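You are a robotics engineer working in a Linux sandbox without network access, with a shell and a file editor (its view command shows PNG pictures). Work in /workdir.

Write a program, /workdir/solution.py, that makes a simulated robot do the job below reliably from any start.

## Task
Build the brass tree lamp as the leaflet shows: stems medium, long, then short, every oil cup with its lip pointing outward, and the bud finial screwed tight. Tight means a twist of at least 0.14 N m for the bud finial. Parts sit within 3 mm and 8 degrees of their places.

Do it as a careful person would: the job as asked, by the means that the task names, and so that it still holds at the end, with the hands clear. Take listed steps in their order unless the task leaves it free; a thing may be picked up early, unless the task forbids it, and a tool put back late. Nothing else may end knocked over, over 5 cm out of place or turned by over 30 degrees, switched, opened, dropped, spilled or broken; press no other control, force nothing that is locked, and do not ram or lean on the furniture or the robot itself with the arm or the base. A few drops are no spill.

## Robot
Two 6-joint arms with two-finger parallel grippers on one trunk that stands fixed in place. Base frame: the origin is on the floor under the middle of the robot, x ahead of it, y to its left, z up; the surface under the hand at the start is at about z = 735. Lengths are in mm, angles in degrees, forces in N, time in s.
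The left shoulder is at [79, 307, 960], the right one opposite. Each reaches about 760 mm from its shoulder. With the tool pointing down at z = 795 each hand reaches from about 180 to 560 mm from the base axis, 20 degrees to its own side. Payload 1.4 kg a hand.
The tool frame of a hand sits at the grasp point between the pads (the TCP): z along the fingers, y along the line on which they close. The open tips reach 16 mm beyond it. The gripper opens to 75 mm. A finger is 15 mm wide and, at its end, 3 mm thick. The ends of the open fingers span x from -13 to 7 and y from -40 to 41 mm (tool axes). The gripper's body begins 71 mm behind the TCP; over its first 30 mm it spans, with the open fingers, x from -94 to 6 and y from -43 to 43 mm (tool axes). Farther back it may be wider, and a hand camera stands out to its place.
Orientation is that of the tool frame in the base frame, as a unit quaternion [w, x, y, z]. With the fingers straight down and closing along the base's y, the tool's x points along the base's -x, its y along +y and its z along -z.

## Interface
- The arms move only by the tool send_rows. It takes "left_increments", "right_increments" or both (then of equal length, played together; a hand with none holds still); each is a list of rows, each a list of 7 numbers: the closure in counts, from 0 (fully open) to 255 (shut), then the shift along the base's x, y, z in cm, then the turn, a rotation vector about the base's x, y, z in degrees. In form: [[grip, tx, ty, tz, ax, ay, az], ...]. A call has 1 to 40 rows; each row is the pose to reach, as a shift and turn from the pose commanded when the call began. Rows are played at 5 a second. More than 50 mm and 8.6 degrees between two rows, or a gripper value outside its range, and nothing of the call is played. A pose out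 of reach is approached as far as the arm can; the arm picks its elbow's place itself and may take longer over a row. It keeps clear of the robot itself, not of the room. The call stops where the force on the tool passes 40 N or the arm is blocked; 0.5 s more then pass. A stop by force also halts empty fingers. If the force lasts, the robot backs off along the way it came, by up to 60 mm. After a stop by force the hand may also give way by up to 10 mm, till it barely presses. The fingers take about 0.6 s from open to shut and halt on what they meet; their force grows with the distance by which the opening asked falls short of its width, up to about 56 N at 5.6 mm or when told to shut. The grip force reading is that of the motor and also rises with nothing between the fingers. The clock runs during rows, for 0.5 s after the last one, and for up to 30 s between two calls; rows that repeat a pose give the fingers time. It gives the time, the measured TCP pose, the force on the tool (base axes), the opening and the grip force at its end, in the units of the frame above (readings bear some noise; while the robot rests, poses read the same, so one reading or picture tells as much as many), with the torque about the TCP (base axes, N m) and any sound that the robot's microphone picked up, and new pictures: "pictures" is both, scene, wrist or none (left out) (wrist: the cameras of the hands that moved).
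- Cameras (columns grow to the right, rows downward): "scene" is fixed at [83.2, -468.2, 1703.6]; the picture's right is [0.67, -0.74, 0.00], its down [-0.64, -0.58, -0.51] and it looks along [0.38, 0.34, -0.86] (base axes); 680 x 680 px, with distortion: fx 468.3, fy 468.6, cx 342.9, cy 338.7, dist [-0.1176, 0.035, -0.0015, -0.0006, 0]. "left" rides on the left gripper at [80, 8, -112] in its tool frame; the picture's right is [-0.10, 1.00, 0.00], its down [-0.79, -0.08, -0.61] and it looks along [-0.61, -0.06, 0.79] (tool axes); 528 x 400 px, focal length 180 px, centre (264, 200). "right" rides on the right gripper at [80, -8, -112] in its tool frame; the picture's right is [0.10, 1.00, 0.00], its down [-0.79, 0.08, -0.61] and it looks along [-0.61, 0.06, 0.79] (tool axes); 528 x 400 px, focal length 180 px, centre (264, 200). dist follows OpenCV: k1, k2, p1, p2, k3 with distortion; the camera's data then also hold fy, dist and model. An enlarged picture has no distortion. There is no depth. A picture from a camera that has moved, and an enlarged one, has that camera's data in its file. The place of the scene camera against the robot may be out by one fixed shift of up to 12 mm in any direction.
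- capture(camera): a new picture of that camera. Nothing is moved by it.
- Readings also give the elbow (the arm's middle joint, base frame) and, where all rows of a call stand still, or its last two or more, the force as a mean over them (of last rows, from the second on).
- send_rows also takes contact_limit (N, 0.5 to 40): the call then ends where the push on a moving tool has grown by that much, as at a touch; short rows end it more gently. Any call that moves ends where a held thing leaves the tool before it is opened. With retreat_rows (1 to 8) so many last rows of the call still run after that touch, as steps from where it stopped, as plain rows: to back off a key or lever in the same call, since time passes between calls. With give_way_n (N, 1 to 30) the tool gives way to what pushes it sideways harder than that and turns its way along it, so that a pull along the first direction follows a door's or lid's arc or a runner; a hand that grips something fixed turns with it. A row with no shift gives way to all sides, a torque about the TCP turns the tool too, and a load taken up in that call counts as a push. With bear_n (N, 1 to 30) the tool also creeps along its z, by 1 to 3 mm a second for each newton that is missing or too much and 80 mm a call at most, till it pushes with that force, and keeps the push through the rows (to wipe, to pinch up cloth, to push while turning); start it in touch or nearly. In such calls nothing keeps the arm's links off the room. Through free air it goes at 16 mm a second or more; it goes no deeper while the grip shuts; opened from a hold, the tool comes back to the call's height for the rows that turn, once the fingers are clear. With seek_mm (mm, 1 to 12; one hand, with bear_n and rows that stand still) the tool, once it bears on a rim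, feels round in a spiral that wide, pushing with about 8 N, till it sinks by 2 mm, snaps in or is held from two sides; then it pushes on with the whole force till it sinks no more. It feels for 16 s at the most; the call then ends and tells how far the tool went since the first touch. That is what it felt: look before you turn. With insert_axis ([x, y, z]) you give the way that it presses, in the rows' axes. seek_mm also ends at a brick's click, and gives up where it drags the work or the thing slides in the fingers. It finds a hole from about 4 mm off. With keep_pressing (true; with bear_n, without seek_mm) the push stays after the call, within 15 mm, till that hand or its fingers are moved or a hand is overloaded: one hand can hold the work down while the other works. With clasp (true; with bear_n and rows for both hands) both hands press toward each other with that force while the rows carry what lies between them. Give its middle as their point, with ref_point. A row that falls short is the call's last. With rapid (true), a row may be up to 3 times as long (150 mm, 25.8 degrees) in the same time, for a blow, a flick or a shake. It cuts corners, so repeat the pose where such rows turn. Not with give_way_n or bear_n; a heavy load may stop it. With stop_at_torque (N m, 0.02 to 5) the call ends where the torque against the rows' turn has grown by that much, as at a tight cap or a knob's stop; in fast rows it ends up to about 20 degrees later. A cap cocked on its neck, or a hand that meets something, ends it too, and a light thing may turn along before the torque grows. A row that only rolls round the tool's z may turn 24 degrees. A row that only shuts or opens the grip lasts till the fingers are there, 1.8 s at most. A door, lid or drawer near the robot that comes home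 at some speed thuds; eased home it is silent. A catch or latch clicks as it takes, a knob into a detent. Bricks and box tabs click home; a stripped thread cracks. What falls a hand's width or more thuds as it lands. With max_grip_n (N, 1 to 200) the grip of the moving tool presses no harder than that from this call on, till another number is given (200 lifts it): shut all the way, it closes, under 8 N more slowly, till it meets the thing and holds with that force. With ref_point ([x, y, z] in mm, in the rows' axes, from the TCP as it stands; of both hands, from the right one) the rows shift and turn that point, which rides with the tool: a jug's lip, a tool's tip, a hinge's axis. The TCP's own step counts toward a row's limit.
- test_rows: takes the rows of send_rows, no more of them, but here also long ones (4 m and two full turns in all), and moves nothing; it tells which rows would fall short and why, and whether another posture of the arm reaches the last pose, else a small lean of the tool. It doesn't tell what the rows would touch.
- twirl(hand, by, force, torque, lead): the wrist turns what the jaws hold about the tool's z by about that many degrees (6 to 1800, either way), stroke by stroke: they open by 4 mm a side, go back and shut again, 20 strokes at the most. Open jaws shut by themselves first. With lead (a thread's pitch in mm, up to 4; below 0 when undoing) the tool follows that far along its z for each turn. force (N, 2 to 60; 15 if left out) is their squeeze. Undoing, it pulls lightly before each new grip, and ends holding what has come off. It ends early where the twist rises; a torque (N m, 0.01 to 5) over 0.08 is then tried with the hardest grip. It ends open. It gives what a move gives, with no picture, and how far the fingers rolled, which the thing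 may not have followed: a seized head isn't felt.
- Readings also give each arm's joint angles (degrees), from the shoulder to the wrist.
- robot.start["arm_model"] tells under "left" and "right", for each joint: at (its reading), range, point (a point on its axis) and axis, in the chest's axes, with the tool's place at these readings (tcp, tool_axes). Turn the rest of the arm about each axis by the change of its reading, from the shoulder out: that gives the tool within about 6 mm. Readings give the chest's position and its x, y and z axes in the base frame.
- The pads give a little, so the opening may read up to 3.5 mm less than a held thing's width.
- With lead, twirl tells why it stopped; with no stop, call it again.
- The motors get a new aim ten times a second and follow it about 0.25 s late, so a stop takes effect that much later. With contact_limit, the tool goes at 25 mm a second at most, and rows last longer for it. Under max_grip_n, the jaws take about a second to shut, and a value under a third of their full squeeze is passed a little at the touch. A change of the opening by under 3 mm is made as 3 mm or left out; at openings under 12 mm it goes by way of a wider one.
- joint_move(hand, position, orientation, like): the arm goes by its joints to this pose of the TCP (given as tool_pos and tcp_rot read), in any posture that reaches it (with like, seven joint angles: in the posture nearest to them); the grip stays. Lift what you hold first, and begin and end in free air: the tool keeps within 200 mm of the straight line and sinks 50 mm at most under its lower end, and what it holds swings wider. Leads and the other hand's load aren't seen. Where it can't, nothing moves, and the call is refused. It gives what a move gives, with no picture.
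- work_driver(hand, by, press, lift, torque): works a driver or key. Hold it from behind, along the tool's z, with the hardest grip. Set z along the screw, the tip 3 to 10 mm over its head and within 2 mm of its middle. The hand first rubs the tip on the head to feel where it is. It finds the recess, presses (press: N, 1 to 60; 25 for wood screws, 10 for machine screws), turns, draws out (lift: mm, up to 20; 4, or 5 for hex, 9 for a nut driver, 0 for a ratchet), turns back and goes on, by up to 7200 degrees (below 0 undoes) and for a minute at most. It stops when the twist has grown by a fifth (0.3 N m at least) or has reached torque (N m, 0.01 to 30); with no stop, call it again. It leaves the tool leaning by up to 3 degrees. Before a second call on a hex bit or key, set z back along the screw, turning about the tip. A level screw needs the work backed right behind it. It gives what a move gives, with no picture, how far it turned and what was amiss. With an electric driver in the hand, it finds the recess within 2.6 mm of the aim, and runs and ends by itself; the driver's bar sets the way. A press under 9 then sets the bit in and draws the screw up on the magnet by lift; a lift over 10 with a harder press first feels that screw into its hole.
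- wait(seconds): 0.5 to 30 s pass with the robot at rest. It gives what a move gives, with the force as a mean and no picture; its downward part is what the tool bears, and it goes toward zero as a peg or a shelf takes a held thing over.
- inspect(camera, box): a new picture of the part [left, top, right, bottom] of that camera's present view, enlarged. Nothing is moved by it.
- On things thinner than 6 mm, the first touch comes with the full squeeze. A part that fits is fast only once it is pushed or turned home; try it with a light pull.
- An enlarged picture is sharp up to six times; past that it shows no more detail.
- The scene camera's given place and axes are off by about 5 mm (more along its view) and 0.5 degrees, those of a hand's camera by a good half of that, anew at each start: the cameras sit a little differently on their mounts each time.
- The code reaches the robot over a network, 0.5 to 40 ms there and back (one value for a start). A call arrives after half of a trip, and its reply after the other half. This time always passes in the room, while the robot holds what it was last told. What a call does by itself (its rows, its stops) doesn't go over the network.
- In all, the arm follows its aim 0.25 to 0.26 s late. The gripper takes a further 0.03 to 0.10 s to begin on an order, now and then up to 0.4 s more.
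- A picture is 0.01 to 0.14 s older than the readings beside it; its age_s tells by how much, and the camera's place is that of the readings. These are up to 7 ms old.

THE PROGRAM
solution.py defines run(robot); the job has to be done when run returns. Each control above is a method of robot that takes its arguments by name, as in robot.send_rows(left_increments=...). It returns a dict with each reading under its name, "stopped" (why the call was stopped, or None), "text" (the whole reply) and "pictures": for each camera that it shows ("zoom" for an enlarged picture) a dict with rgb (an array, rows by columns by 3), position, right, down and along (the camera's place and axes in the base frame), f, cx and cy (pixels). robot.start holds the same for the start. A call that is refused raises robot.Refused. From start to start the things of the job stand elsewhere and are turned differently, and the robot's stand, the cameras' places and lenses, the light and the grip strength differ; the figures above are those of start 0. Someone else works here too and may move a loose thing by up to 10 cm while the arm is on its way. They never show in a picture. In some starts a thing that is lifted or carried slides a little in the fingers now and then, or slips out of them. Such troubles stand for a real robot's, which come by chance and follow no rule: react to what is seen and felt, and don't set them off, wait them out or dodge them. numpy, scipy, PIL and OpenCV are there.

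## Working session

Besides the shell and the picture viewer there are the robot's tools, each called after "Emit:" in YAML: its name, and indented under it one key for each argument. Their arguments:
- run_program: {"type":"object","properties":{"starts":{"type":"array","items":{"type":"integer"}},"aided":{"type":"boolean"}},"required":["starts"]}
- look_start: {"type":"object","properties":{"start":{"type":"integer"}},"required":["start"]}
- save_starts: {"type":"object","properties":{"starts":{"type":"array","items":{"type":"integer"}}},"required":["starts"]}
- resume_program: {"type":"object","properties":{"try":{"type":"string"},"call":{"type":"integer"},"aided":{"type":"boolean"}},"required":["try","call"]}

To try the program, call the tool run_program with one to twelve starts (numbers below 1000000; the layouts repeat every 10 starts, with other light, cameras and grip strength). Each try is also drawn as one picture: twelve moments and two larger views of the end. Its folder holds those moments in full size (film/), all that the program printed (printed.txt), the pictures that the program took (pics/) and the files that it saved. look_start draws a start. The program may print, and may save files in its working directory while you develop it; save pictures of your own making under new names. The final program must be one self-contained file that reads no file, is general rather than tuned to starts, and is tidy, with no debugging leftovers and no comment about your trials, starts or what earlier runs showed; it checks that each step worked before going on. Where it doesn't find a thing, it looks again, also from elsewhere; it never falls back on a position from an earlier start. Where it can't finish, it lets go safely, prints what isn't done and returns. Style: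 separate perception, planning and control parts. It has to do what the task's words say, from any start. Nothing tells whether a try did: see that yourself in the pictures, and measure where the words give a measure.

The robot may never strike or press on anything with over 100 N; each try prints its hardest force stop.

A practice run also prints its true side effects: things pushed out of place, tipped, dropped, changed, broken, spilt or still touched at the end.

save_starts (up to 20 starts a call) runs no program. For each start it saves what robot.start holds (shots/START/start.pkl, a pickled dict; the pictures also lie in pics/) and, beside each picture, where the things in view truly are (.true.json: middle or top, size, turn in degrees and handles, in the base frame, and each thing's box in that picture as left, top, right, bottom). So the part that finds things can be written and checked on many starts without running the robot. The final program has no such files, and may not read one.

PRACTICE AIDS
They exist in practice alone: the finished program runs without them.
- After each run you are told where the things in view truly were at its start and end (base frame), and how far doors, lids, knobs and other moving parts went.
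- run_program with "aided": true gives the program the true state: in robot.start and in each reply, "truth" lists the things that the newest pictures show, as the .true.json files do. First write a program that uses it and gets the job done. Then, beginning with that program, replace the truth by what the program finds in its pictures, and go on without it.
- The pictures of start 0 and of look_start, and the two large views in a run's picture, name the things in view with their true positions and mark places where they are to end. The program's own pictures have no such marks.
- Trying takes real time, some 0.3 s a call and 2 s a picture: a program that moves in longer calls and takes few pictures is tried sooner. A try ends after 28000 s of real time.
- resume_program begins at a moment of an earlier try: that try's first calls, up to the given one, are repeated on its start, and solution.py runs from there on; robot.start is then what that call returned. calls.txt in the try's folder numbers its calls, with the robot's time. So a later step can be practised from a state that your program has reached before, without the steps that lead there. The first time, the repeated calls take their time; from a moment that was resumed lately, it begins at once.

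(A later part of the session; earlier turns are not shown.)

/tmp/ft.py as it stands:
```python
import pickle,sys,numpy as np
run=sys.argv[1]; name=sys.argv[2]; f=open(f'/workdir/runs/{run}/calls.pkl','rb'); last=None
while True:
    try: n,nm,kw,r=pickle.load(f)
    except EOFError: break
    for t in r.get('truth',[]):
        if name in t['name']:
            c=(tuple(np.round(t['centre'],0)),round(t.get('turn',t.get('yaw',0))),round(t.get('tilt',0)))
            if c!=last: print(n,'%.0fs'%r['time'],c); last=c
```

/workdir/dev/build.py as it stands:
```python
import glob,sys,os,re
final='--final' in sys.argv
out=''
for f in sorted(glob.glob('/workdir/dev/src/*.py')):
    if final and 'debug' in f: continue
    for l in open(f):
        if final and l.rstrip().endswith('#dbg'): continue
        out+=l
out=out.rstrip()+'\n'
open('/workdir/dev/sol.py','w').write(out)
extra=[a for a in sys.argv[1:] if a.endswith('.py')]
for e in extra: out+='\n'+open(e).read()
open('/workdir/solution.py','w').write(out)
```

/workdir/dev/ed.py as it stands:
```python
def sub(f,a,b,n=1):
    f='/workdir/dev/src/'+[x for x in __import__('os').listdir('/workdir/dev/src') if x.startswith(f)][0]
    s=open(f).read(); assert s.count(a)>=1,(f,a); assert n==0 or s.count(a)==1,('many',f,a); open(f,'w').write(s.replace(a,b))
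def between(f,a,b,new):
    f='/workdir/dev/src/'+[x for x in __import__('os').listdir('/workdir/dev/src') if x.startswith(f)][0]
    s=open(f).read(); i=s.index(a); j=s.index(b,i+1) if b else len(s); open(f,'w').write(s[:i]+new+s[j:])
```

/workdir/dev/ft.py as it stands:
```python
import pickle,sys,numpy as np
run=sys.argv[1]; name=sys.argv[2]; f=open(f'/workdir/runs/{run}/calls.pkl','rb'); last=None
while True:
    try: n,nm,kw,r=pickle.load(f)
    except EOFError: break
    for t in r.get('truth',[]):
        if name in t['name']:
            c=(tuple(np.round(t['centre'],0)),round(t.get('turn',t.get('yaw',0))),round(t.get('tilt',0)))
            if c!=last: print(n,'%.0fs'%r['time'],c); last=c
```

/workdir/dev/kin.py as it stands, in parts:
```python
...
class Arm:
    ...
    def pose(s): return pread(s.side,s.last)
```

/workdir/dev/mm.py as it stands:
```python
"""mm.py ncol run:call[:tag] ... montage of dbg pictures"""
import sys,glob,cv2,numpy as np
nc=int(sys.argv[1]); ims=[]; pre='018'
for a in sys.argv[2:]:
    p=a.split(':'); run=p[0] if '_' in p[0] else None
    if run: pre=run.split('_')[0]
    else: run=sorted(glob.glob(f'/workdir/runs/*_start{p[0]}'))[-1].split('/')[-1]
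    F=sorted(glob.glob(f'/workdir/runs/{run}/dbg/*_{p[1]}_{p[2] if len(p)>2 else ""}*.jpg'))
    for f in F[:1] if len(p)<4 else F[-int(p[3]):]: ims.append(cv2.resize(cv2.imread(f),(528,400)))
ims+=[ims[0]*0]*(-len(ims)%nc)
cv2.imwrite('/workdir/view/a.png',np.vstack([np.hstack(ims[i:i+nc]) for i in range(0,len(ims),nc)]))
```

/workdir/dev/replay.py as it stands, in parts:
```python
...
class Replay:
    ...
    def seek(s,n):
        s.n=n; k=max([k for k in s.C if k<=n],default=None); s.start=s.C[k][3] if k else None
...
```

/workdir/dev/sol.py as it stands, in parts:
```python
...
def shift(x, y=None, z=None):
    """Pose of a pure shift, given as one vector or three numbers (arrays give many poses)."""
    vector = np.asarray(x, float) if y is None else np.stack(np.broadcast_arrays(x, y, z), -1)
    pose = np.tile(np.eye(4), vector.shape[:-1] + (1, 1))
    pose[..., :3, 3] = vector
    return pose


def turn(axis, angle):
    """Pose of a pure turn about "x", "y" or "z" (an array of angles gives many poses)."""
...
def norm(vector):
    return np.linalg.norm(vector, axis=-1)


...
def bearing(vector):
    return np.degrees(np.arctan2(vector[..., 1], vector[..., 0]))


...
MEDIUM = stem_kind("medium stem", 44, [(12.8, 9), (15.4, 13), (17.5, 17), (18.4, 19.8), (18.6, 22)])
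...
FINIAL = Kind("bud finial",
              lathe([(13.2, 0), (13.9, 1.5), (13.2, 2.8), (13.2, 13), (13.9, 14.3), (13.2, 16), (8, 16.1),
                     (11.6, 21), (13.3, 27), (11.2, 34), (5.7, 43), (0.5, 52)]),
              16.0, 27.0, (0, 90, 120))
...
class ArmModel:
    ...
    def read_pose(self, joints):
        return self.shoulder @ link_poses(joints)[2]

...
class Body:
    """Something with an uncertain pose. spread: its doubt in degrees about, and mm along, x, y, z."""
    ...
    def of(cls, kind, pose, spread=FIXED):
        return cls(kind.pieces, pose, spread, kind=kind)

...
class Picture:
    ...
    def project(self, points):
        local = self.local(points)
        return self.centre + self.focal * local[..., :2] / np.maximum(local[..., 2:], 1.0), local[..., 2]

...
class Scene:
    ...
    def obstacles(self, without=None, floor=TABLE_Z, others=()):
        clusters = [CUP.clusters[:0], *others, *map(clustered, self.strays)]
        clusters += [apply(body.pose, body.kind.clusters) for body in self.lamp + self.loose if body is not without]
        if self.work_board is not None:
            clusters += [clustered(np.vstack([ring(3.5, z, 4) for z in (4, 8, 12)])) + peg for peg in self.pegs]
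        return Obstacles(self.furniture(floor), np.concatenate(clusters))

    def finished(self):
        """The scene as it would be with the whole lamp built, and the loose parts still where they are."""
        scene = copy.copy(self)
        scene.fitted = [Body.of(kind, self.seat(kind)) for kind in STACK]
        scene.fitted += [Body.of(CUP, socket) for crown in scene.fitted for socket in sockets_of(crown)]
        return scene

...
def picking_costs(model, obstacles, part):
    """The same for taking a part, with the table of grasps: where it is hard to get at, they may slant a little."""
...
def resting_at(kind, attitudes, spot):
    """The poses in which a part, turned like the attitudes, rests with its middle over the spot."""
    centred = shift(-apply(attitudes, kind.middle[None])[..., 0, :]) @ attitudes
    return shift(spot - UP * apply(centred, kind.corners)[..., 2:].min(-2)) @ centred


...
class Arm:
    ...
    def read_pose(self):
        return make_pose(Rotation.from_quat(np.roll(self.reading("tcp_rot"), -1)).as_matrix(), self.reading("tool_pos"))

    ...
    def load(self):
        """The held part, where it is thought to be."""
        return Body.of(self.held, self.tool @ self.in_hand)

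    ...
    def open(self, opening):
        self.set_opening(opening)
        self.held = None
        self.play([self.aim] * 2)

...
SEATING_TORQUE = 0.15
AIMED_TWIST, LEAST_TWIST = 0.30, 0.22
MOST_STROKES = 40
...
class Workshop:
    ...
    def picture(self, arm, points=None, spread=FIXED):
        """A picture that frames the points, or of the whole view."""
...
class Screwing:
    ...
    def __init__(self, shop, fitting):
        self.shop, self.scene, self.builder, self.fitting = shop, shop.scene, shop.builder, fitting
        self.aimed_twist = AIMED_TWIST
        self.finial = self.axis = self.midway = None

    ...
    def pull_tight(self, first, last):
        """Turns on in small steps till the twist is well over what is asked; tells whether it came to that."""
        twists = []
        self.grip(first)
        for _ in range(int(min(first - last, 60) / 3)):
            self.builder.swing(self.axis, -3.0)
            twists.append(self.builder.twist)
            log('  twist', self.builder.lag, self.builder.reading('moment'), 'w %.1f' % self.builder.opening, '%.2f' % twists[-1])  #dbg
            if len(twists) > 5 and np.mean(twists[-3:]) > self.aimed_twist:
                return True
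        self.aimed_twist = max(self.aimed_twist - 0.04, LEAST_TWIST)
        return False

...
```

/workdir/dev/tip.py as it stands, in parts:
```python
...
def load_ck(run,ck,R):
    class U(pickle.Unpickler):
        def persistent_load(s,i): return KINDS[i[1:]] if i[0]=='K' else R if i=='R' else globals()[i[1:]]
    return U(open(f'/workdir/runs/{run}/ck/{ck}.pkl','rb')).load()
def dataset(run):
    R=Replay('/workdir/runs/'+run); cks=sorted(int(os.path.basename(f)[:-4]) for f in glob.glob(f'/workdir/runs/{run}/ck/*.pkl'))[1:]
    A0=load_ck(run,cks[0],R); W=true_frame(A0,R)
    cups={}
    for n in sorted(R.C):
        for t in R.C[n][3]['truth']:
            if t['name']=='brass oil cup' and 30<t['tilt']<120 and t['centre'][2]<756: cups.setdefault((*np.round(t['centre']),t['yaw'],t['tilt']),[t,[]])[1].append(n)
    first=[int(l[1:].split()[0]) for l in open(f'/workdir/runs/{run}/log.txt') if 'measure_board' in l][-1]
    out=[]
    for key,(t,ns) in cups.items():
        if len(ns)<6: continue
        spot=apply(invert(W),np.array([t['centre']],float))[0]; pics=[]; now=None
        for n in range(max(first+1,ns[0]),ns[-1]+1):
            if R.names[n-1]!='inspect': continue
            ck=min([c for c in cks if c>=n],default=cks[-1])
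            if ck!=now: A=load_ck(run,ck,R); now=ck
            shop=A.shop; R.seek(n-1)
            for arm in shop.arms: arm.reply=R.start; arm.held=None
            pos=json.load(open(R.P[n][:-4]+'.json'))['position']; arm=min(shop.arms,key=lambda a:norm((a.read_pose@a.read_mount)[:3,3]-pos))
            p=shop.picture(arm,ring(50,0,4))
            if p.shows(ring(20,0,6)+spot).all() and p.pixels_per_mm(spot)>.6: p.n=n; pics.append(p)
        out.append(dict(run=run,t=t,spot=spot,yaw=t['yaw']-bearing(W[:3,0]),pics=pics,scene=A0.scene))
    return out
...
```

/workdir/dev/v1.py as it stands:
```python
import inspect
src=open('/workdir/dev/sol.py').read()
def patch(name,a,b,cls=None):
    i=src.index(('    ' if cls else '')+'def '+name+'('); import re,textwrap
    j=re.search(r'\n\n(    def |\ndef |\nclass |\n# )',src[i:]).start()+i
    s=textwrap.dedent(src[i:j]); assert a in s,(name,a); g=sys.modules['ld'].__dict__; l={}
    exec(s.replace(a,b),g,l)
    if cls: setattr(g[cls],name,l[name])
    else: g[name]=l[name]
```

```bash
cd /workdir; sed -n 430,520p runs/020_start50/log.txt | grep -v "CKPT" | cut -c1-190 | tail -48; for r in 51 55 56; do echo $r; grep "twist\|STOP" runs/020_start$r/log.txt | grep -v STOPPED | awk '{print $1,$4,$NF}' | tr '\n' ' '; echo; done
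```

```text
[813 1082s c165] stroke 75.0 -78.0 None [-0.53  0.04 -0.26  0.13 -0.86 -0.51] [0.27 0.   0.02] felt [-0.05 -0.  ] left 6.9 w 25.4
[818 1098s c165] stroke 75.0 -78.0 None [-0.41  0.1   0.34  0.16 -1.52 -0.1 ] [-0.08 -0.06  0.03] felt [-0.11 -0.04] left 6.4 w 25.7
[823 1112s c165] stroke 75.0 -78.0 None [-0.72  0.13 -0.39  0.7  -2.12 -0.89] [ 0.   -0.11  0.08] felt [ 0.27 -0.75] left 5.9 w 26.1
[828 1126s c165] stroke 75.0 -78.0 None [-0.55  0.19 -0.31 -0.26 -0.7  -0.47] [ 0.05 -0.13  0.05] felt [ 0.1  -0.27] left 5.4 w 26.1
[833 1142s c165] stroke 75.0 -78.0 None [-0.32  0.2  -0.13 -0.6  -0.73 -0.26] [-0.12 -0.11  0.05] felt [-0.16 -0.02] left 4.9 w 25.4
[838 1156s c165] stroke 75.0 -78.0 None [-0.49  0.16  0.31 -0.31 -1.31  0.16] [0.14 0.01 0.02] felt [-0.19  0.28] left 4.4 w 25.7
[843 1170s c165] stroke 75.0 -78.0 None [-0.39  0.34 -0.45 -0.21 -0.84 -0.84] [ 0.2  -0.13  0.05] felt [0.08 0.18] left 3.9 w 26.1
[848 1186s c166] stroke 75.0 -78.0 None [-0.57  0.17  0.13 -0.12 -1.29 -0.13] [ 0.06 -0.1   0.01] felt [ 0.11 -0.48] left 3.4 w 25.7
[853 1201s c166] stroke 75.0 -78.0 None [-0.04  0.1   0.18 -0.81  0.19 -0.81] [ 0.23  0.03 -0.02] felt [-0.14  0.69] left 2.8 w 25.4
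[858 1215s c166] stroke 75.0 -78.0 None [-0.46  0.12 -0.28  0.06 -0.79 -0.91] [ 0.13 -0.3   0.06] felt [ 0.15 -0.14] left 2.3 w 25.7
[863 1230s c166] stroke 75.0 -78.0 None [-0.37  0.06 -0.25 -0.21 -1.21  0.4 ] [ 0.08  0.3  -0.08] felt [-0.19  0.01] left 1.8 w 26.1
[868 1245s c166] stroke 75.0 -78.0 None [-0.39  0.17  0.05  0.21 -1.19 -0.09] [ 0.   -0.24  0.02] felt [0.13 0.13] left 1.3 w 25.7
[873 1259s c166] stroke 75.0 -78.0 None [-0.5   0.06 -0.7   0.04 -0.35 -0.58] [ 0.11 -0.36  0.03] felt [-0.12  0.32] left 0.8 w 25.4
[878 1273s c166] STOPPED stopped in row 13 (right hand): the torque grew by the amount asked; the commanded pose is now the measured one
[878 1273s c166] stroke 75.0 -78.0 STOP [0. 0. 0. 0. 0. 0.] [ 0.08 -0.01 -0.02] felt [ 1.01 -0.83] left 0.3 w 25.7
[883 1281s c166]   twist [ 0.28 -0.19  0.7   0.2   1.36  0.59] [-0.07  0.27  0.12] w 26.1 0.11
[884 1282s c166]   twist [ 0.41 -0.24  0.83  0.41  1.22  0.53] [-0.03  0.27  0.12] w 26.1 0.12
[885 1283s c166]   twist [ 0.31 -0.17  1.44  0.71  0.67  0.49] [-0.07  0.09  0.12] w 26.1 0.16
[886 1284s c166]   twist [ 0.34 -0.29  1.34  0.9   0.81  0.45] [-0.09  0.14  0.09] w 26.1 0.14
[887 1285s c166]   twist [ 0.48 -0.33  1.19  1.07  0.74  0.41] [0.02 0.23 0.13] w 26.1 0.15
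[888 1286s c166]   twist [ 0.48 -0.4   1.19  1.13  1.16  0.28] [-0.04  0.17  0.14] w 26.1 0.15
[889 1287s c166]   twist [ 0.61 -0.67  1.54  1.16  1.87 -0.04] [0.03 0.14 0.2 ] w 26.1 0.21
[890 1288s c166]   twist [ 0.55 -0.74  1.77  1.38  1.97 -0.16] [0.05 0.08 0.19] w 26.1 0.22
[891 1289s c166]   twist [ 0.27 -0.81  1.51  1.07  2.25  0.32] [0.16 0.46 0.4 ] w 26.1 0.31
[892 1290s c166]   twist [ 0.24 -1.18  1.76  1.24  1.63  0.  ] [0.12 0.12 0.21] w 26.1 0.23
[893 1290s c166]   twist [ 0.27 -1.17  2.15  1.99  1.7  -0.12] [0.03 0.02 0.3 ] w 26.1 0.30
[894 1291s c166]   twist [ 0.17 -1.12  2.1   2.41  1.26  0.06] [0.14 0.39 0.36] w 26.1 0.33
[895 1292s c166]   twist [ 0.05 -1.27  2.07  2.51  1.22 -0.37] [ 0.17 -0.02  0.2 ] w 26.1 0.25
[896 1293s c166]   twist [-0.34 -1.22  1.88  2.89  0.87 -0.29] [ 0.07 -0.07  0.2 ] w 26.1 0.23
[897 1294s c166]   twist [-0.1  -1.44  2.03  3.75  1.21 -0.13] [0.12 0.02 0.19] w 26.1 0.24
[898 1295s c166]   twist [-0.17 -1.41  2.16  4.18  0.95 -0.06] [ 0.1  -0.01  0.18] w 26.1 0.24
[899 1296s c166]   twist [-0.18 -1.37  1.42  4.79  1.29  0.2 ] [0.05 0.   0.09] w 25.7 0.14
[900 1297s c166]   twist [-0.14 -1.36  1.62  4.68  2.12  0.45] [0.19 0.25 0.27] w 25.4 0.25
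[901 1298s c166]   twist [ 0.06 -1.35  1.78  4.05  0.45  0.39] [ 0.05 -0.03  0.14] w 25.4 0.19
[902 1299s c166]   twist [-0.37 -1.1   1.87  2.8   0.78  0.44] [0.3  0.24 0.24] w 25.4 0.25
[907 1306s c166] STOPPED stopped in row 2 (right hand): the torque grew by the amount asked; the commanded pose is now the measured one
[907 1306s c166] stroke 75.0 -78.0 STOP [0. 0. 0. 0. 0. 0.] [-0.01 -0.12 -0.26] felt [ 3.73 19.34] left 0.3 w 26.1
[912 1312s c166]   twist [-0.11 -0.21  1.3  -2.2   1.16 -0.01] [ 0.02 -0.03  0.2 ] w 26.1 0.19
[913 1313s c166]   twist [ 0.01 -0.18  1.73 -1.79  0.82 -0.07] [-0.01 -0.24  0.13] w 26.1 0.19
[914 1314s c166]   twist [ 0.04 -0.23  1.49 -1.49  1.17 -0.01] [-0.03  0.06  0.25] w 26.1 0.23
[915 1315s c166]   twist [ 0.15 -0.16  1.57 -0.7   1.91 -0.15] [ 0.   -0.19  0.13] w 26.1 0.17
[916 1316s c166]   twist [ 0.35 -0.15  1.69 -0.13  1.84 -0.09] [-0.04 -0.08  0.16] w 26.1 0.20
[917 1316s c166]   twist [ 0.15 -0.35  1.26  0.13  2.56 -0.22] [-0.06  0.08  0.22] w 25.7 0.20
[918 1318s c166]   twist [ 0.27 -0.34  1.2   0.46  3.37 -0.14] [0.17 0.   0.12] w 25.7 0.14
[919 1318s c166]   twist [ 0.27 -0.32  1.19  1.28  2.17  0.04] [-0.08  0.12  0.11] w 25.4 0.14
[920 1319s c166]   twist [ 0.26 -0.87  1.65  1.87  2.25 -0.08] [0.15 0.1  0.21] w 25.4 0.22
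[921 1320s c166]   twist [-0.08 -1.1   1.83  2.44  2.83  0.1 ] [0.22 0.16 0.37] w 25.4 0.31
[922 1321s c166]   twist [-0.18 -1.32  2.06  2.59  2.5  -0.12] [0.13 0.07 0.34] w 25.7 0.31
51
[753 stroke 26.2 [758 twist 0.11 [759 twist 0.10 [760 twist 0.13 [761 twist 0.13 [762 twist 0.25 [763 twist 0.20 [764 twist 0.20 [765 twist 0.24 [766 twist 0.34 [767 twist 0.37 
55
[815 stroke 25.8 [820 twist 0.12 [821 twist 0.14 [822 twist 0.14 [823 twist 0.17 [824 twist 0.26 [825 twist 0.16 [826 twist 0.24 [827 twist 0.23 [828 twist 0.28 [829 twist 0.26 [830 twist 0.29 [831 twist 0.33 [832 twist 0.47 
56
[848 stroke 25.7 [853 twist 0.24 [854 twist 0.13 [855 twist 0.16 [856 twist 0.18 [857 twist 0.23 [858 twist 0.33 [859 twist 0.25 [860 twist 0.32 [861 twist 0.29 [862 twist 0.45 
```

```bash
cd /workdir/dev; cat > e55.py <<'EOF'
from ed import *
sub('f_','AIMED_TWIST, LEAST_TWIST = 0.30, 0.22','AIMED_TWIST, LEAST_TWIST = 0.30, 0.21')
sub('g_','        self.aimed_twist = AIMED_TWIST\n','        self.loaded_steps = 0\n')
sub('g_','''tells whether it came to that."""
        twists = []''','''tells whether it came to that.

        At not much more the pads slip and the loose foot turns, so the aim comes down as the steps add up.
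        """
        twists = []''')
sub('g_','''            if len(twists) > 5 and np.mean(twists[-3:]) > self.aimed_twist:
                return True
        self.aimed_twist = max(self.aimed_twist - 0.04, LEAST_TWIST)
''','''            self.loaded_steps += twists[-1] > 0.1
            aim = np.interp(self.loaded_steps, (8, 15), (AIMED_TWIST, LEAST_TWIST))
            if len(twists) > 5 and np.mean(twists[-3:]) > aim:
                return True
''')
EOF
python3 e55.py; cd ..; python3 dev/build.py; sed -n 345,356p runs/020_start50/log.txt | cut -c1-170; for r in 55 56; do echo == $r; grep -B5 "SETBACK" runs/020_start$r/log.txt | grep -v learn_post | cut -c1-160; done
```

```text
[639 835s c136] ==== CKPT setting a cup on the three-armed crown
[639 835s c137] MOVE oil cup(362,287 t56) l c31 a=-13 wp=43 az=-14 -> (412,67 t0)
[641 842s c137]   fit learn_posture [0.93 0.96 0.8 ] [ 0.21 -0.15 -0.18  3.57 -0.84  3.08]
[642 842s c138] look oil cup 0.94 [ 2.67 -1.1  -0.5  -0.88 -0.34 -4.02]
[644 844s c138] look oil cup 0.92 [-0.03  0.13 -0.12 -0.69 -0.95  0.2 ]
[647 854s c138] gripped oil cup width 12.9 of 41.0 [-1.19  0.48 -0.05 -1.35 -2.8   2.36]
[648 855s c138] SETBACK the fingers did not close on the oil cup 
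[648 855s c138] ==== CKPT setting a cup on the three-armed crown
[651 859s c138]   fit learn_posture [0.88 0.94 0.68] [-0.25 -0.25  0.5  -0.02 -1.36  0.65]
[654 861s c138]   fit learn_posture [0.89 0.93 0.55] [-0.07 -0.15  0.65 -0.6  -3.34  0.25]
[655 861s c145]   found oil cup [353.74 298.9  749.61] tilt 56 yaw -6 match 0.76
[657 869s c145]   fit learn_posture [0.93 0.93 0.84] [ 0.06 -0.27 -0.09 -0.39 -0.52  0.07]
== 55
[306 407s c91] look oil cup 0.90 [ 0.13 -0.25  0.08  0.96  1.9  -3.76]
[306 407s c91] MOVE oil cup(377,133 t0) r c5 a=24 wp=24 az=30 -> goal
[310 416s c92] look oil cup 0.89 [-0.1  -0.53 -0.82  2.01  7.77  0.27]
[312 418s c92] look oil cup 0.00 [-0.   -0.    0.89 -5.57  7.22  3.6 ]
[312 418s c92] SETBACK the oil cup is not under the hand 
--
[519 681s c122] CHECK oil cup 0.77 0.91 [-0.18 -0.48 -0.52 -0.48 -0.05  0.03] base [ 0.29  0.49  0.34  0.6   0.81 -1.16]
[519 681s c122] ==== CKPT setting a cup on the three-armed crown
[519 681s c123] MOVE oil cup(322,300 t44) l c18 a=32 wp=16 az=62 -> (448,119 t0)
[522 686s c125] look oil cup 0.52 [ 14.64  -9.16 -10.18  -2.02   5.19  -6.35]
[522 686s c125] SETBACK the oil cup is not where it was 
== 56
[138 185s c54] behind short stem 2.5126470476961527 2.5126470476961527
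[138 185s c55] behind bud finial 23.512353745275988 inf
[138 185s c55] MOVE bud finial(669,-206 t92) r c44 a=138 wp=52 az=-69 -> (285,-596 t92)
[142 195s c56] look bud finial 0.80 [ 1.64  0.59 -1.24 -8.26 -1.23 -3.59]
[142 195s c56] SETBACK the bud finial needs another grasp 
--
[329 438s c82] down F [ 1.  -0.3 -0.3] M [ 0.    0.01 -0.04] lag [ 0.01  0.16 -0.01 -0.3  -0.   -0.4 ]
[333 440s c84] look oil cup 0.16 [-0.02  0.01 -8.92 -2.45 -5.7  -1.22]
[333 440s c84] MOVE oil cup(304,-3 t0) r c4 a=24 wp=24 az=80 -> goal
[337 450s c86] look oil cup 0.42 [ 0.5   0.01  1.57 -6.34 -8.2   7.08]
[337 450s c86] SETBACK the oil cup is not where it was 
--
[650 841s c132] inserted 25.5 of 24.7
[650 841s c132] entered F [ 1.3 -0.7  0.2] M [0.02 0.05 0.01] lag [-0.32  1.37 -0.26 -3.62 -0.52 -3.01]
[654 844s c132] seated F [-1.2 -0.1 -1.9] M [ 0.01 -0.03 -0.01] lag [-0.08  0.51 -0.16 -1.2  -0.7  -1.2 ]
[659 847s c132] CHECK short stem 0.83 0.84 [ 1.12  0.59 -0.7  -0.26  0.37 -0.05] base [-0.14 -0.51 -0.31 -0.23  0.47 -1.24]
[659 847s c132] ==== CKPT fitting the bud finial
[659 847s c133] SETBACK no way to take the bud finial 
--
[672 872s c137] MOVE bud finial(619,-392 t89) r c35 a=133 END wp=48 az=33 -> (301,-607 t89)
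[675 875s c137] look bud finial 0.00 [  0.     0.     0.   -10.63   4.35  -1.38]
[675 875s c137] SETBACK the bud finial is not where it was 
--
[687 899s c141]   found bud finial [ 670.09 -207.78  748.96] tilt 90 yaw -163 match 0.79
[687 899s c142] MOVE bud finial(670,-208 t90) r c51 a=123 wp=41 az=-68 -> (265,-600 t90)
[690 909s c145] look bud finial 0.73 [ 1.65  0.5   1.22 -0.45 -0.46  0.11]
[692 910s c145] look bud finial 0.00 [ 0.    0.    0.   -7.53  6.88 -1.17]
[692 910s c145] SETBACK the bud finial is not under the hand 
```

```bash
cd /workdir; python3 dev/ft.py 020_start56 "bud finial" | sed 's/np.float64//g' | head -24 | cut -c1-100; grep -n -i "finial\|STRAY" runs/020_start56/log.txt | grep -v "CKPT\|stroke" | head -50 | cut -c1-160
```

```text
1 3s (((669.0), (-210.0), (748.0)), -31, 90)
691 910s (((674.0), (-141.0), (748.0)), 25, 90)
712 946s (((676.0), (-140.0), (748.0)), 25, 90)
713 947s (((681.0), (-136.0), (748.0)), 35, 89)
714 949s (((676.0), (-137.0), (839.0)), 34, 90)
716 958s (((274.0), (-616.0), (845.0)), -12, 90)
718 959s (((273.0), (-619.0), (798.0)), -11, 89)
719 960s (((272.0), (-620.0), (766.0)), -11, 89)
721 961s (((272.0), (-620.0), (760.0)), -11, 89)
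722 962s (((273.0), (-620.0), (753.0)), -10, 89)
723 963s (((274.0), (-618.0), (751.0)), -11, 89)
724 964s (((276.0), (-615.0), (749.0)), -12, 90)
726 966s (((277.0), (-615.0), (748.0)), -12, 90)
727 967s (((278.0), (-615.0), (748.0)), -12, 90)
736 976s (((280.0), (-616.0), (748.0)), -13, 89)
737 978s (((281.0), (-616.0), (846.0)), -12, 89)
739 983s (((481.0), (-258.0), (1035.0)), 139, 2)
741 985s (((479.0), (-259.0), (1026.0)), 139, 1)
745 990s (((477.0), (-260.0), (1016.0)), 139, 0)
749 994s (((478.0), (-260.0), (1001.0)), 139, 0)
751 995s (((480.0), (-260.0), (1002.0)), 139, 1)
752 996s (((482.0), (-259.0), (1002.0)), 140, 1)
753 997s (((484.0), (-259.0), (1003.0)), 140, 1)
754 1001s (((484.0), (-259.0), (1002.0)), 140, 1)
38:[61 74s c50]   found bud finial [ 669.33 -206.46  747.46] tilt 92 yaw 151 match 0.85
81:[138 185s c55] behind bud finial 23.512353745275988 inf
82:[138 185s c55] MOVE bud finial(669,-206 t92) r c44 a=138 wp=52 az=-69 -> (285,-596 t92)
84:[142 195s c56] look bud finial 0.80 [ 1.64  0.59 -1.24 -8.26 -1.23 -3.59]
85:[142 195s c56] SETBACK the bud finial needs another grasp 
90:[142 195s c57] behind bud finial inf inf
235:[407 539s c100] STRAY [ 703.73 -109.32  755.  ] area 622 cut 8.7 scale 0.73
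254:[441 579s c102] STRAY [ 712.29 -339.14  755.  ] area 899 cut 0.0 scale 0.62
255:[441 579s c102] STRAY [ 711.04 -486.79  755.  ] area 504 cut 4.3 scale 0.49
370:[659 847s c133] SETBACK no way to take the bud finial 
374:[666 861s c135]   found bud finial [ 619.39 -391.96  749.42] tilt 89 yaw -11 match 0.51
377:[672 872s c137] MOVE bud finial(619,-392 t89) r c35 a=133 END wp=48 az=33 -> (301,-607 t89)
379:[675 875s c137] look bud finial 0.00 [  0.     0.     0.   -10.63   4.35  -1.38]
380:[675 875s c137] SETBACK the bud finial is not where it was 
384:[681 885s c139]   found bud finial [ 666.58 -209.1   752.22] tilt 111 yaw 139 match 0.70
387:[687 899s c141]   found bud finial [ 670.09 -207.78  748.96] tilt 90 yaw -163 match 0.79
388:[687 899s c142] MOVE bud finial(670,-208 t90) r c51 a=123 wp=41 az=-68 -> (265,-600 t90)
390:[690 909s c145] look bud finial 0.73 [ 1.65  0.5   1.22 -0.45 -0.46  0.11]
391:[692 910s c145] look bud finial 0.00 [ 0.    0.    0.   -7.53  6.88 -1.17]
392:[692 910s c145] SETBACK the bud finial is not under the hand 
396:[699 920s c147]   found bud finial [ 672.07 -139.59  748.12] tilt 91 yaw 165 match 0.87
399:[705 933s c148]   found bud finial [ 671.71 -139.98  749.21] tilt 90 yaw 32 match 0.82
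400:[705 933s c149] MOVE bud finial(672,-140 t90) r c43 a=138 wp=54 az=-56 -> (285,-596 t90)
402:[708 941s c149] look bud finial 0.80 [ 2.34  1.13  1.93  0.68  2.57 -0.42]
403:[710 942s c149] look bud finial 0.87 [-0.12 -0.08  0.31 -1.54 -0.62  0.12]
404:[713 947s c149] gripped bud finial width 26.1 of 27.0 [ 0.28 -0.8  -0.23  4.11  2.09  0.53]
405:[715 949s c149] in hand bud finial 0.93 [-5.89  0.22 -5.2   1.   -2.18  0.48] width 26.1
407:[720 960s c150] in hand bud finial 0.86 [ 0.08  0.06  0.07  0.1  -0.01 -0.19] width 26.1
409:[728 967s c150] look bud finial 0.79 [ 3.99 -0.74 -0.7   4.7   4.38 -1.28]
410:[728 967s c150] MOVE bud finial(284,-617 t95) r c11 a=90 wp=5 az=-101 -> goal
412:[731 970s c150] look bud finial 0.71 [-3.34  0.68 -0.12 -2.38 -0.03  2.01]
413:[733 971s c150] look bud finial 0.78 [-0.16  0.03  0.14  1.79 -0.07 -1.26]
414:[736 976s c151] gripped bud finial width 26.7 of 27.0 [ 0.12 -0.25 -0.52  3.26  0.69  0.71]
415:[738 978s c151] in hand bud finial 0.90 [-0.01 -0.76  1.27 -0.8   0.16  0.35] width 26.7
416:[740 983s c151] in hand bud finial 0.90 [-0.   -0.1   0.36 -0.25  0.16  0.35] width 26.7
425:[760 1008s c152] CHECK bud finial 0.82 0.83 [-1.49 -1.38 -0.68 -1.34  1.1  -0.65] base [ 0.11 -0.05  0.02  4.74  3.38 -3.68]
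427:[763 1014s c153] finial seen 0.76 0.81 [ 3.42  0.94 -2.15] gap 6.8
```

```bash
cd /workdir/dev; cat /tmp/ev8.txt; cat > r1.py <<'EOF'
from tip import *
R=Replay('/workdir/runs/020_start56'); print(sorted(int(os.path.basename(f)[:-4]) for f in glob.glob('/workdir/runs/020_start56/ck/*.pkl'))[:6])
R.seek(142); A=load_ck('020_start56',142,R); sc=A.scene; m=A.builder.model
exec(os.environ.get('X',''),sys.modules['ld'].__dict__)
f=[b for b in sc.loose if b.kind is FINIAL][0]; print(f.middle,bearing(f.pose[:3,2]),sc.work_board.pose[:3,3],sc.foot.pose[:3,3],m.offsets,m.base[:3,3])
for nm,S in(('now',sc),('finished',sc.finished())):
  print(nm)
  for x,y in((650,-206),(661,-207),(669,-206),(680,-206),(672,-140),(690,-300)):
    row=[]
    for az in range(0,360,30):
        f.pose=resting_at(FINIAL,turn('z',float(az))@turn('y',90.),np.array([x,y,735.]))
        row.append(ld.picking_costs(m,S.obstacles(f),f)[0].min())
    print(x,y,np.round(row))
EOF
python3 r1.py
```

```text
[0, 61, 137, 142, 175, 208]
[ 660.52 -207.81  743.08] -73.09911557228169 [ 488.06 -330.    747.  ] [ 478.62 -259.05  747.  ] [ 0.12  0.88 -0.61 -1.57 -1.35  0.2 ] [  51.78 -306.97  955.77]
now
650 -206 [ 6. 18.  7. 13.  8.  3.  6. 13.  7. 19.  8.  3.]
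661 -207 [ 6. 17.  9. 13.  9.  3.  8. 14.  9. 24.  8.  3.]
669 -206 [ 6. 18.  8. 17. 10.  5.  9. 15.  8. 26. 10.  3.]
680 -206 [ 7. 18. 10. 23. 12.  9.  9. 16. 10. inf 11.  3.]
672 -140 [ 2.  6.  9.  7. 12.  6.  2.  7.  9.  7. 12.  4.]
690 -300 [ 6.  6. 14. 13. 28. 17.  9. 14. 16. 13. 28. 13.]
finished
650 -206 [17. inf 11. 33. 10.  9. inf inf 11. 28. 11.  6.]
661 -207 [21. inf 11. inf 17. 18. inf inf 11. inf 11.  7.]
669 -206 [inf inf 16. inf inf inf inf inf 16. inf 12.  6.]
680 -206 [inf inf inf inf inf inf inf inf inf inf 17. 17.]
672 -140 [ 4. inf 18. 14. 27. 23. inf inf 22. 14. 20.  9.]
690 -300 [inf  8. 24. inf inf inf inf inf 32. inf inf inf]
```

```bash
cd /workdir/dev; cat > r2.py <<'EOF'
from tip import *
R=Replay('/workdir/runs/020_start56'); R.seek(142); A=load_ck('020_start56',142,R); sc=A.scene; m=A.builder.model
exec(os.environ.get('X',''),sys.modules['ld'].__dict__)
f=[b for b in sc.loose if b.kind is FINIAL][0]; sc.loose=[f]
for kind in (FINIAL,MEDIUM):
  f=Body.of(kind,f.pose); sc.loose=[f]; print(kind.name)
  for x,y in((695,-206),(695,-60),(660,-450),(695,-450),(640,-560)):
    row=[]
    for az in range(0,360 if kind is FINIAL else 180,30):
        f.pose=resting_at(kind,turn('z',float(az))@turn('y',90.),np.array([x,y,735.]))
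        row.append(ld.picking_costs(m,sc.obstacles(f),f)[0].min())
    f.pose=shift(x,y,735.)
    print(x,y,np.round(row),'upright %.0f'%ld.picking_costs(m,sc.obstacles(f),f)[0].min())
EOF
python3 r2.py; python3 - <<'EOF'
import json,glob
for s in range(10):
    T=json.load(open(f'/workdir/shots/{s}/pics/000_scene.true.json')); T=T if isinstance(T,list) else T.get('things',T)
    print(s,[(t['name'].split()[0][:4],[round(v) for v in t['centre'][:2]],t.get('tilt')) for t in T if ('stem' in t['name'] or 'finial' in t['name'] or 'crown' in t['name'] or 'foot' in t['name']) and 'centre' in t])
EOF
```

```text
bud finial
695 -206 [ 9. 19. 21. 26. 33. inf 14. 30. inf inf 13.  6.] upright 9
695 -60 [ 4.  8. 12. 15. inf 30. 11. inf inf 15. inf 13.] upright 4
660 -450 [2. 3. 6. 6. 6. 2. 2. 6. 6. 6. 6. 2.] upright 1
695 -450 [ 2.  7. 19.  8. 17. 12.  7. 12. 20.  8.  9.  7.] upright 2
640 -560 [ 2.  6.  6.  6. 10.  2.  2.  6.  6.  6.  6.  2.] upright 1
medium stem
695 -206 [ 8. 14. 30. inf 21. 15.] upright 7
695 -60 [ 3. 17. inf 10. inf 10.] upright 3
660 -450 [1. 3. 5. 5. 4. 1.] upright 1
695 -450 [ 2.  8. 14.  6. 14.  7.] upright 2
640 -560 [1. 4. 5. 5. 4. 1.] upright 1
0 [('medi', [669, -376], 0), ('four', [520, 140], 0), ('long', [637, -515], 90), ('thre', [428, -476], 0), ('shor', [551, -473], 0), ('bud', [672, -294], 90), ('lamp', [478, -260], 0)]
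1 [('medi', [626, -260], 0), ('four', [499, 242], 0), ('long', [516, -315], 0), ('thre', [405, -378], 0), ('shor', [558, -461], 90), ('bud', [588, -143], 90), ('lamp', [478, -160], 0)]
2 [('medi', [627, -308], 0), ('four', [520, 90], 0), ('long', [493, -492], 0), ('thre', [369, -536], 0), ('shor', [641, -552], 90), ('bud', [668, -220], 90), ('lamp', [478, -310], 0)]
3 [('medi', [622, -316], 0), ('four', [520, 90], 0), ('long', [592, -483], 0), ('thre', [461, -531], 0), ('shor', [573, -540], 0), ('bud', [573, -220], 0), ('lamp', [478, -310], 0)]
4 [('medi', [637, -380], 0), ('four', [452, 62], 0), ('long', [560, -467], 0), ('thre', [407, -448], 0), ('shor', [547, -548], 90), ('bud', [625, -298], 90), ('lamp', [478, -260], 0)]
5 [('medi', [624, -253], 0), ('four', [520, 190], 0), ('long', [343, -342], 90), ('thre', [482, -438], 0), ('shor', [640, -457], 90), ('bud', [586, -154], 90)]
6 [('medi', [646, -322], 0), ('four', [520, 140], 0), ('long', [573, -425], 0), ('thre', [448, -499], 0), ('shor', [573, -490], 0), ('bud', [669, -210], 90), ('lamp', [478, -260], 0)]
7 [('medi', [642, -250], 75), ('four', [520, 140], 0), ('long', [573, -425], 0), ('thre', [442, -451], 0), ('shor', [342, -344], 90), ('bud', [616, -358], 127), ('lamp', [478, -260], 0)]
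8 [('medi', [646, -233], 90), ('four', [516, 241], 0), ('long', [482, -424], 0), ('thre', [451, -323], 0), ('shor', [573, -390], 0), ('bud', [654, -175], 90), ('lamp', [478, -160], 0)]
9 [('medi', [592, -255], 0), ('four', [520, 140], 0), ('long', [563, -398], 0), ('thre', [413, -466], 0), ('shor', [594, -514], 0), ('bud', [655, -313], 90), ('lamp', [478, -260], 0)]
```

```bash
cd /workdir; python3 dev/mm.py 3 020_start56:141 020_start56:142 020_start56:689 020_start56:707 020_start56:708 020_start56:710 2>&1 | tail -3; cat /tmp/ev8.txt
```

```text
(no output)
```

View /workdir/view/a.png

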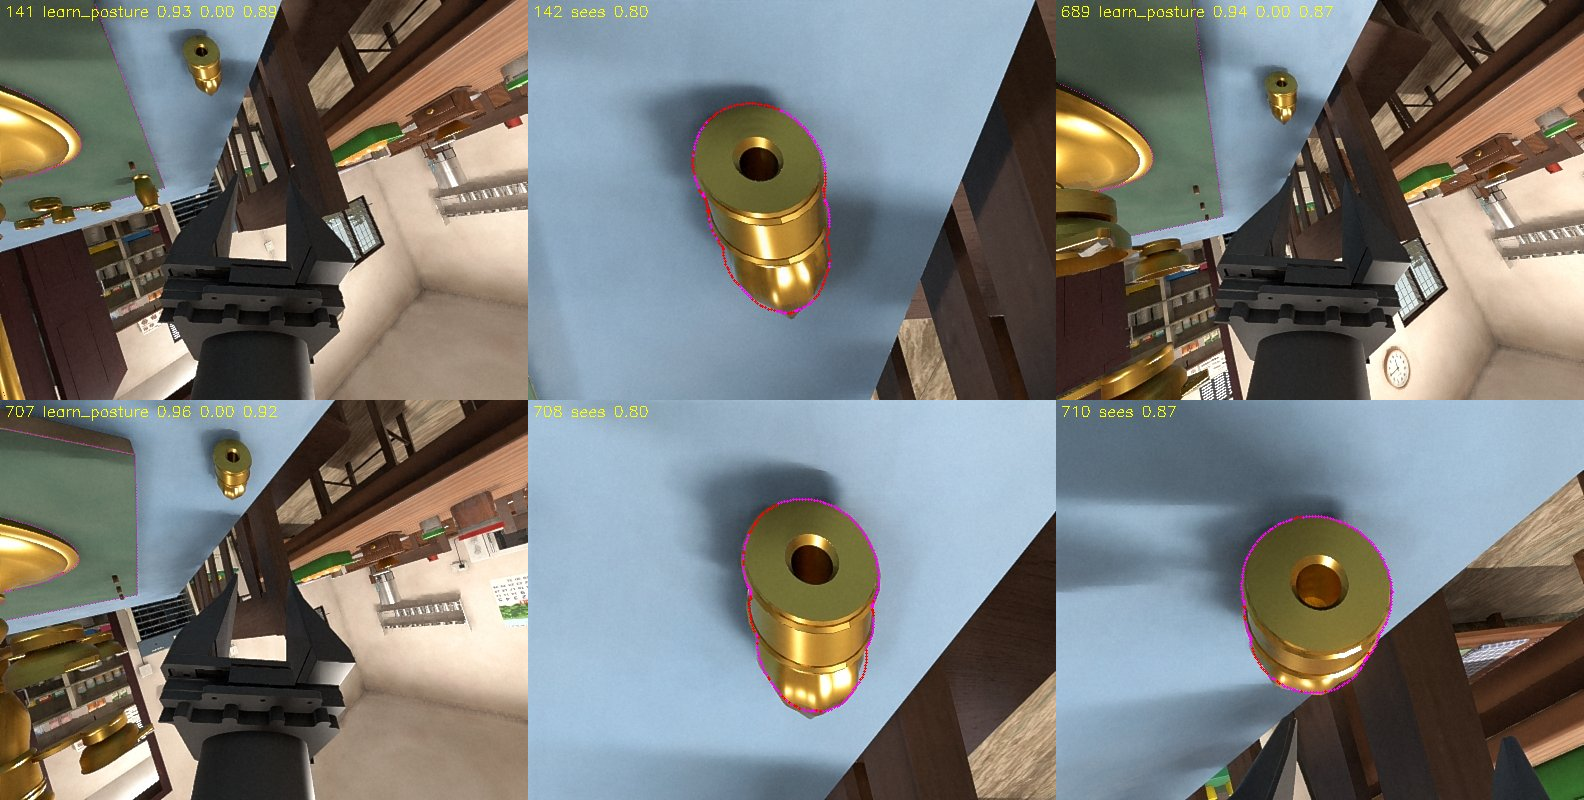

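```bash
cd /workdir/dev; X="exec(open('v1.py').read());patch('furniture','(232, 900)','(262, 900)','Scene')" python3 r2.py | head -9; X="exec(open('v1.py').read());patch('picking_costs','(-5, 0, 5), (-3, 0, 3), (-5, 0, 5)','(-12, 0, 12), (-5, 0, 5), (-12, 0, 12)')" python3 r2.py | head -9; python3 - <<'EOF'
import cv2,numpy as np
ims=[cv2.resize(cv2.imread(f'/workdir/shots/{s}/pics/000_scene.png'),(400,400),interpolation=cv2.INTER_AREA) for s in (0,1,2,3,4,5,7,8)]
cv2.imwrite('/workdir/view/a.png',np.vstack([np.hstack(ims[:4]),np.hstack(ims[4:])]))
EOF
```

```text
bud finial
695 -206 [ 9. 19. 11. 26. 13. 10. 13. 19. 11. inf 13.  6.] upright 8
695 -60 [ 4.  8. 11. 15. 19. 16. 11. 19. 12. 15. 19. 13.] upright 4
660 -450 [2. 3. 6. 6. 6. 2. 2. 6. 6. 6. 4. 2.] upright 1
695 -450 [ 2.  7. 10.  8.  9.  8.  6.  9. 10.  8.  8.  7.] upright 1
640 -560 [ 2.  6.  6.  6. 10.  2.  2.  6.  6.  6.  6.  2.] upright 1
medium stem
695 -206 [ 8. 14.  9. 24. 10.  9.] upright 5
695 -60 [ 3. 12.  7. 10. 14. 10.] upright 3
bud finial
695 -206 [10. 20. 25. 25. 31. inf 20. 23. inf 32. 14.  6.] upright 12
695 -60 [ 4.  8. 12. 14. inf 18. 11. 19. inf 14. 37. 14.] upright 4
660 -450 [2. 3. 6. 6. 6. 2. 2. 6. 6. 6. 6. 2.] upright 1
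695 -450 [ 2.  7. 17.  8. 18. 12.  9. 12. 18.  8. 12.  7.] upright 2
640 -560 [ 2.  6.  6.  6. 10.  2.  2.  6.  6.  6.  6.  2.] upright 1
medium stem
695 -206 [ 8. 15. 16. 16. 20. 14.] upright 7
695 -60 [ 3.  9. inf 12. 19. 12.] upright 3
```

View /workdir/view/a.png

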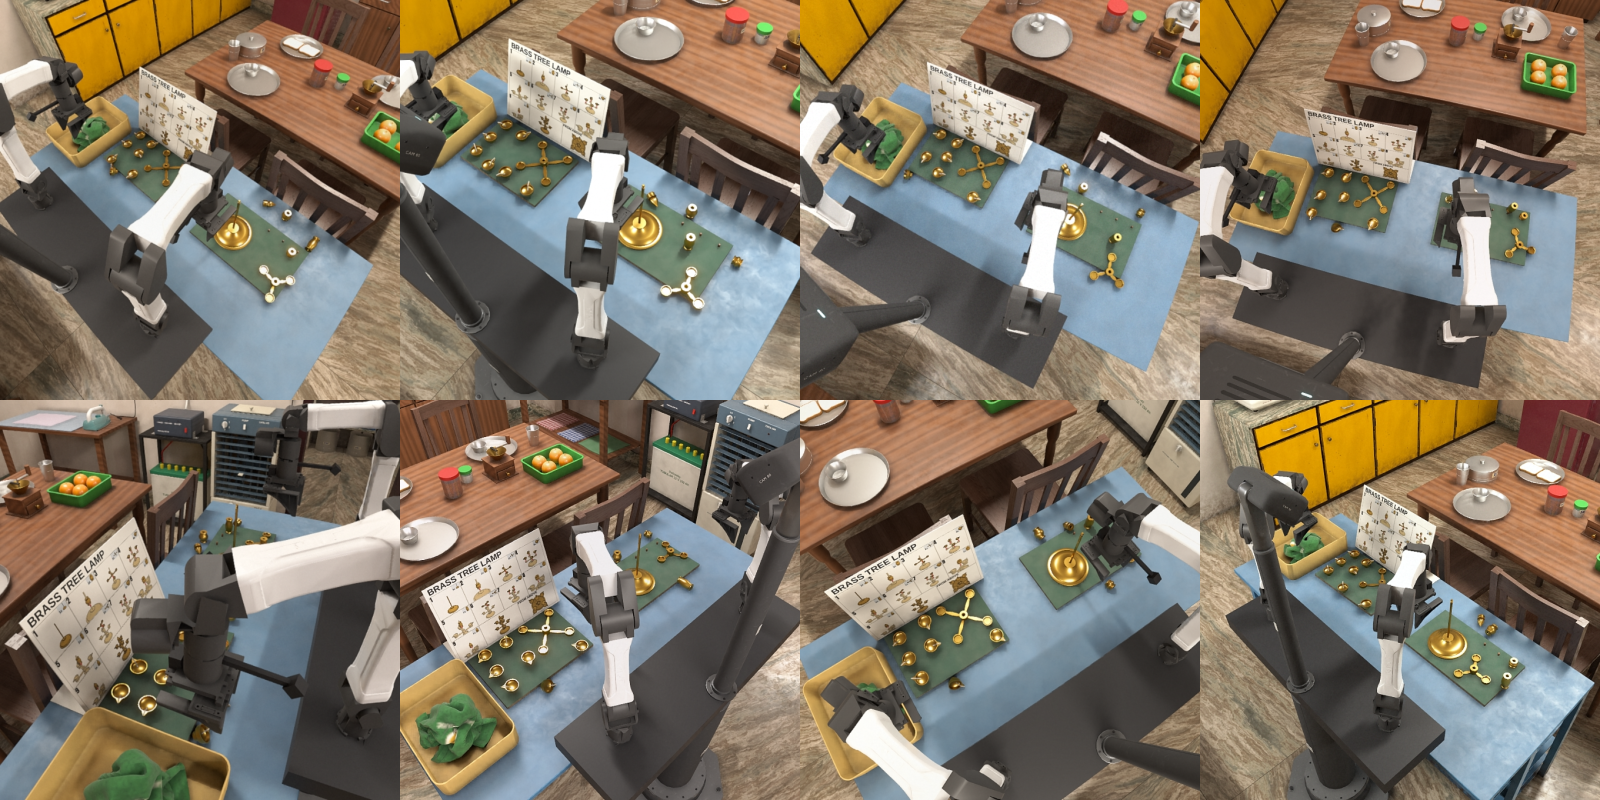

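```bash
cd /workdir/dev; cat > r3.py <<'EOF'
from tip import *
run='020_start56'; R=Replay('/workdir/runs/'+run); R.seek(142); A=load_ck(run,659,R); shop=A.shop; ims=[]
ns=[n for n in range(40,62) if R.names[n-1]=='capture'][-6:]+[661,664]
ns=[n for n in range(46,700) if R.names[n-1]=='capture' and (n<62 or 660<n<690)]
for n in ns:
    R.seek(n-1)
    for arm in shop.arms: arm.reply=R.start; arm.held=None
    pos=json.load(open(R.P[n][:-4]+'.json'))['position']; arm=min(shop.arms,key=lambda a:norm((a.read_pose@a.read_mount)[:3,3]-pos))
    if arm.side=='left': continue
    p=shop.picture(arm); im=p.rgb.copy()
    for x,z,c in((720,735,(255,0,0)),(720,860,(255,255,0)),(760,860,(0,255,0))):
        for y in range(-700,0,10):
            uv,d=p.project(np.array([x,y,z],float))
            if d>20: cv2.circle(im,tuple(uv.astype(int)),1,c,-1)
    cv2.putText(im,'%d %s'%(n,p.eye.pose[:3,3].round()),(4,16),0,.5,(255,255,0),1); ims.append(im)
ims=ims[1:7]
cv2.imwrite('/workdir/view/a.png',np.vstack([np.hstack(ims[:3]),np.hstack(ims[3:6])])[...,::-1])
EOF
python3 r3.py; cat /tmp/ev8.txt
```

```text
(no output)
```

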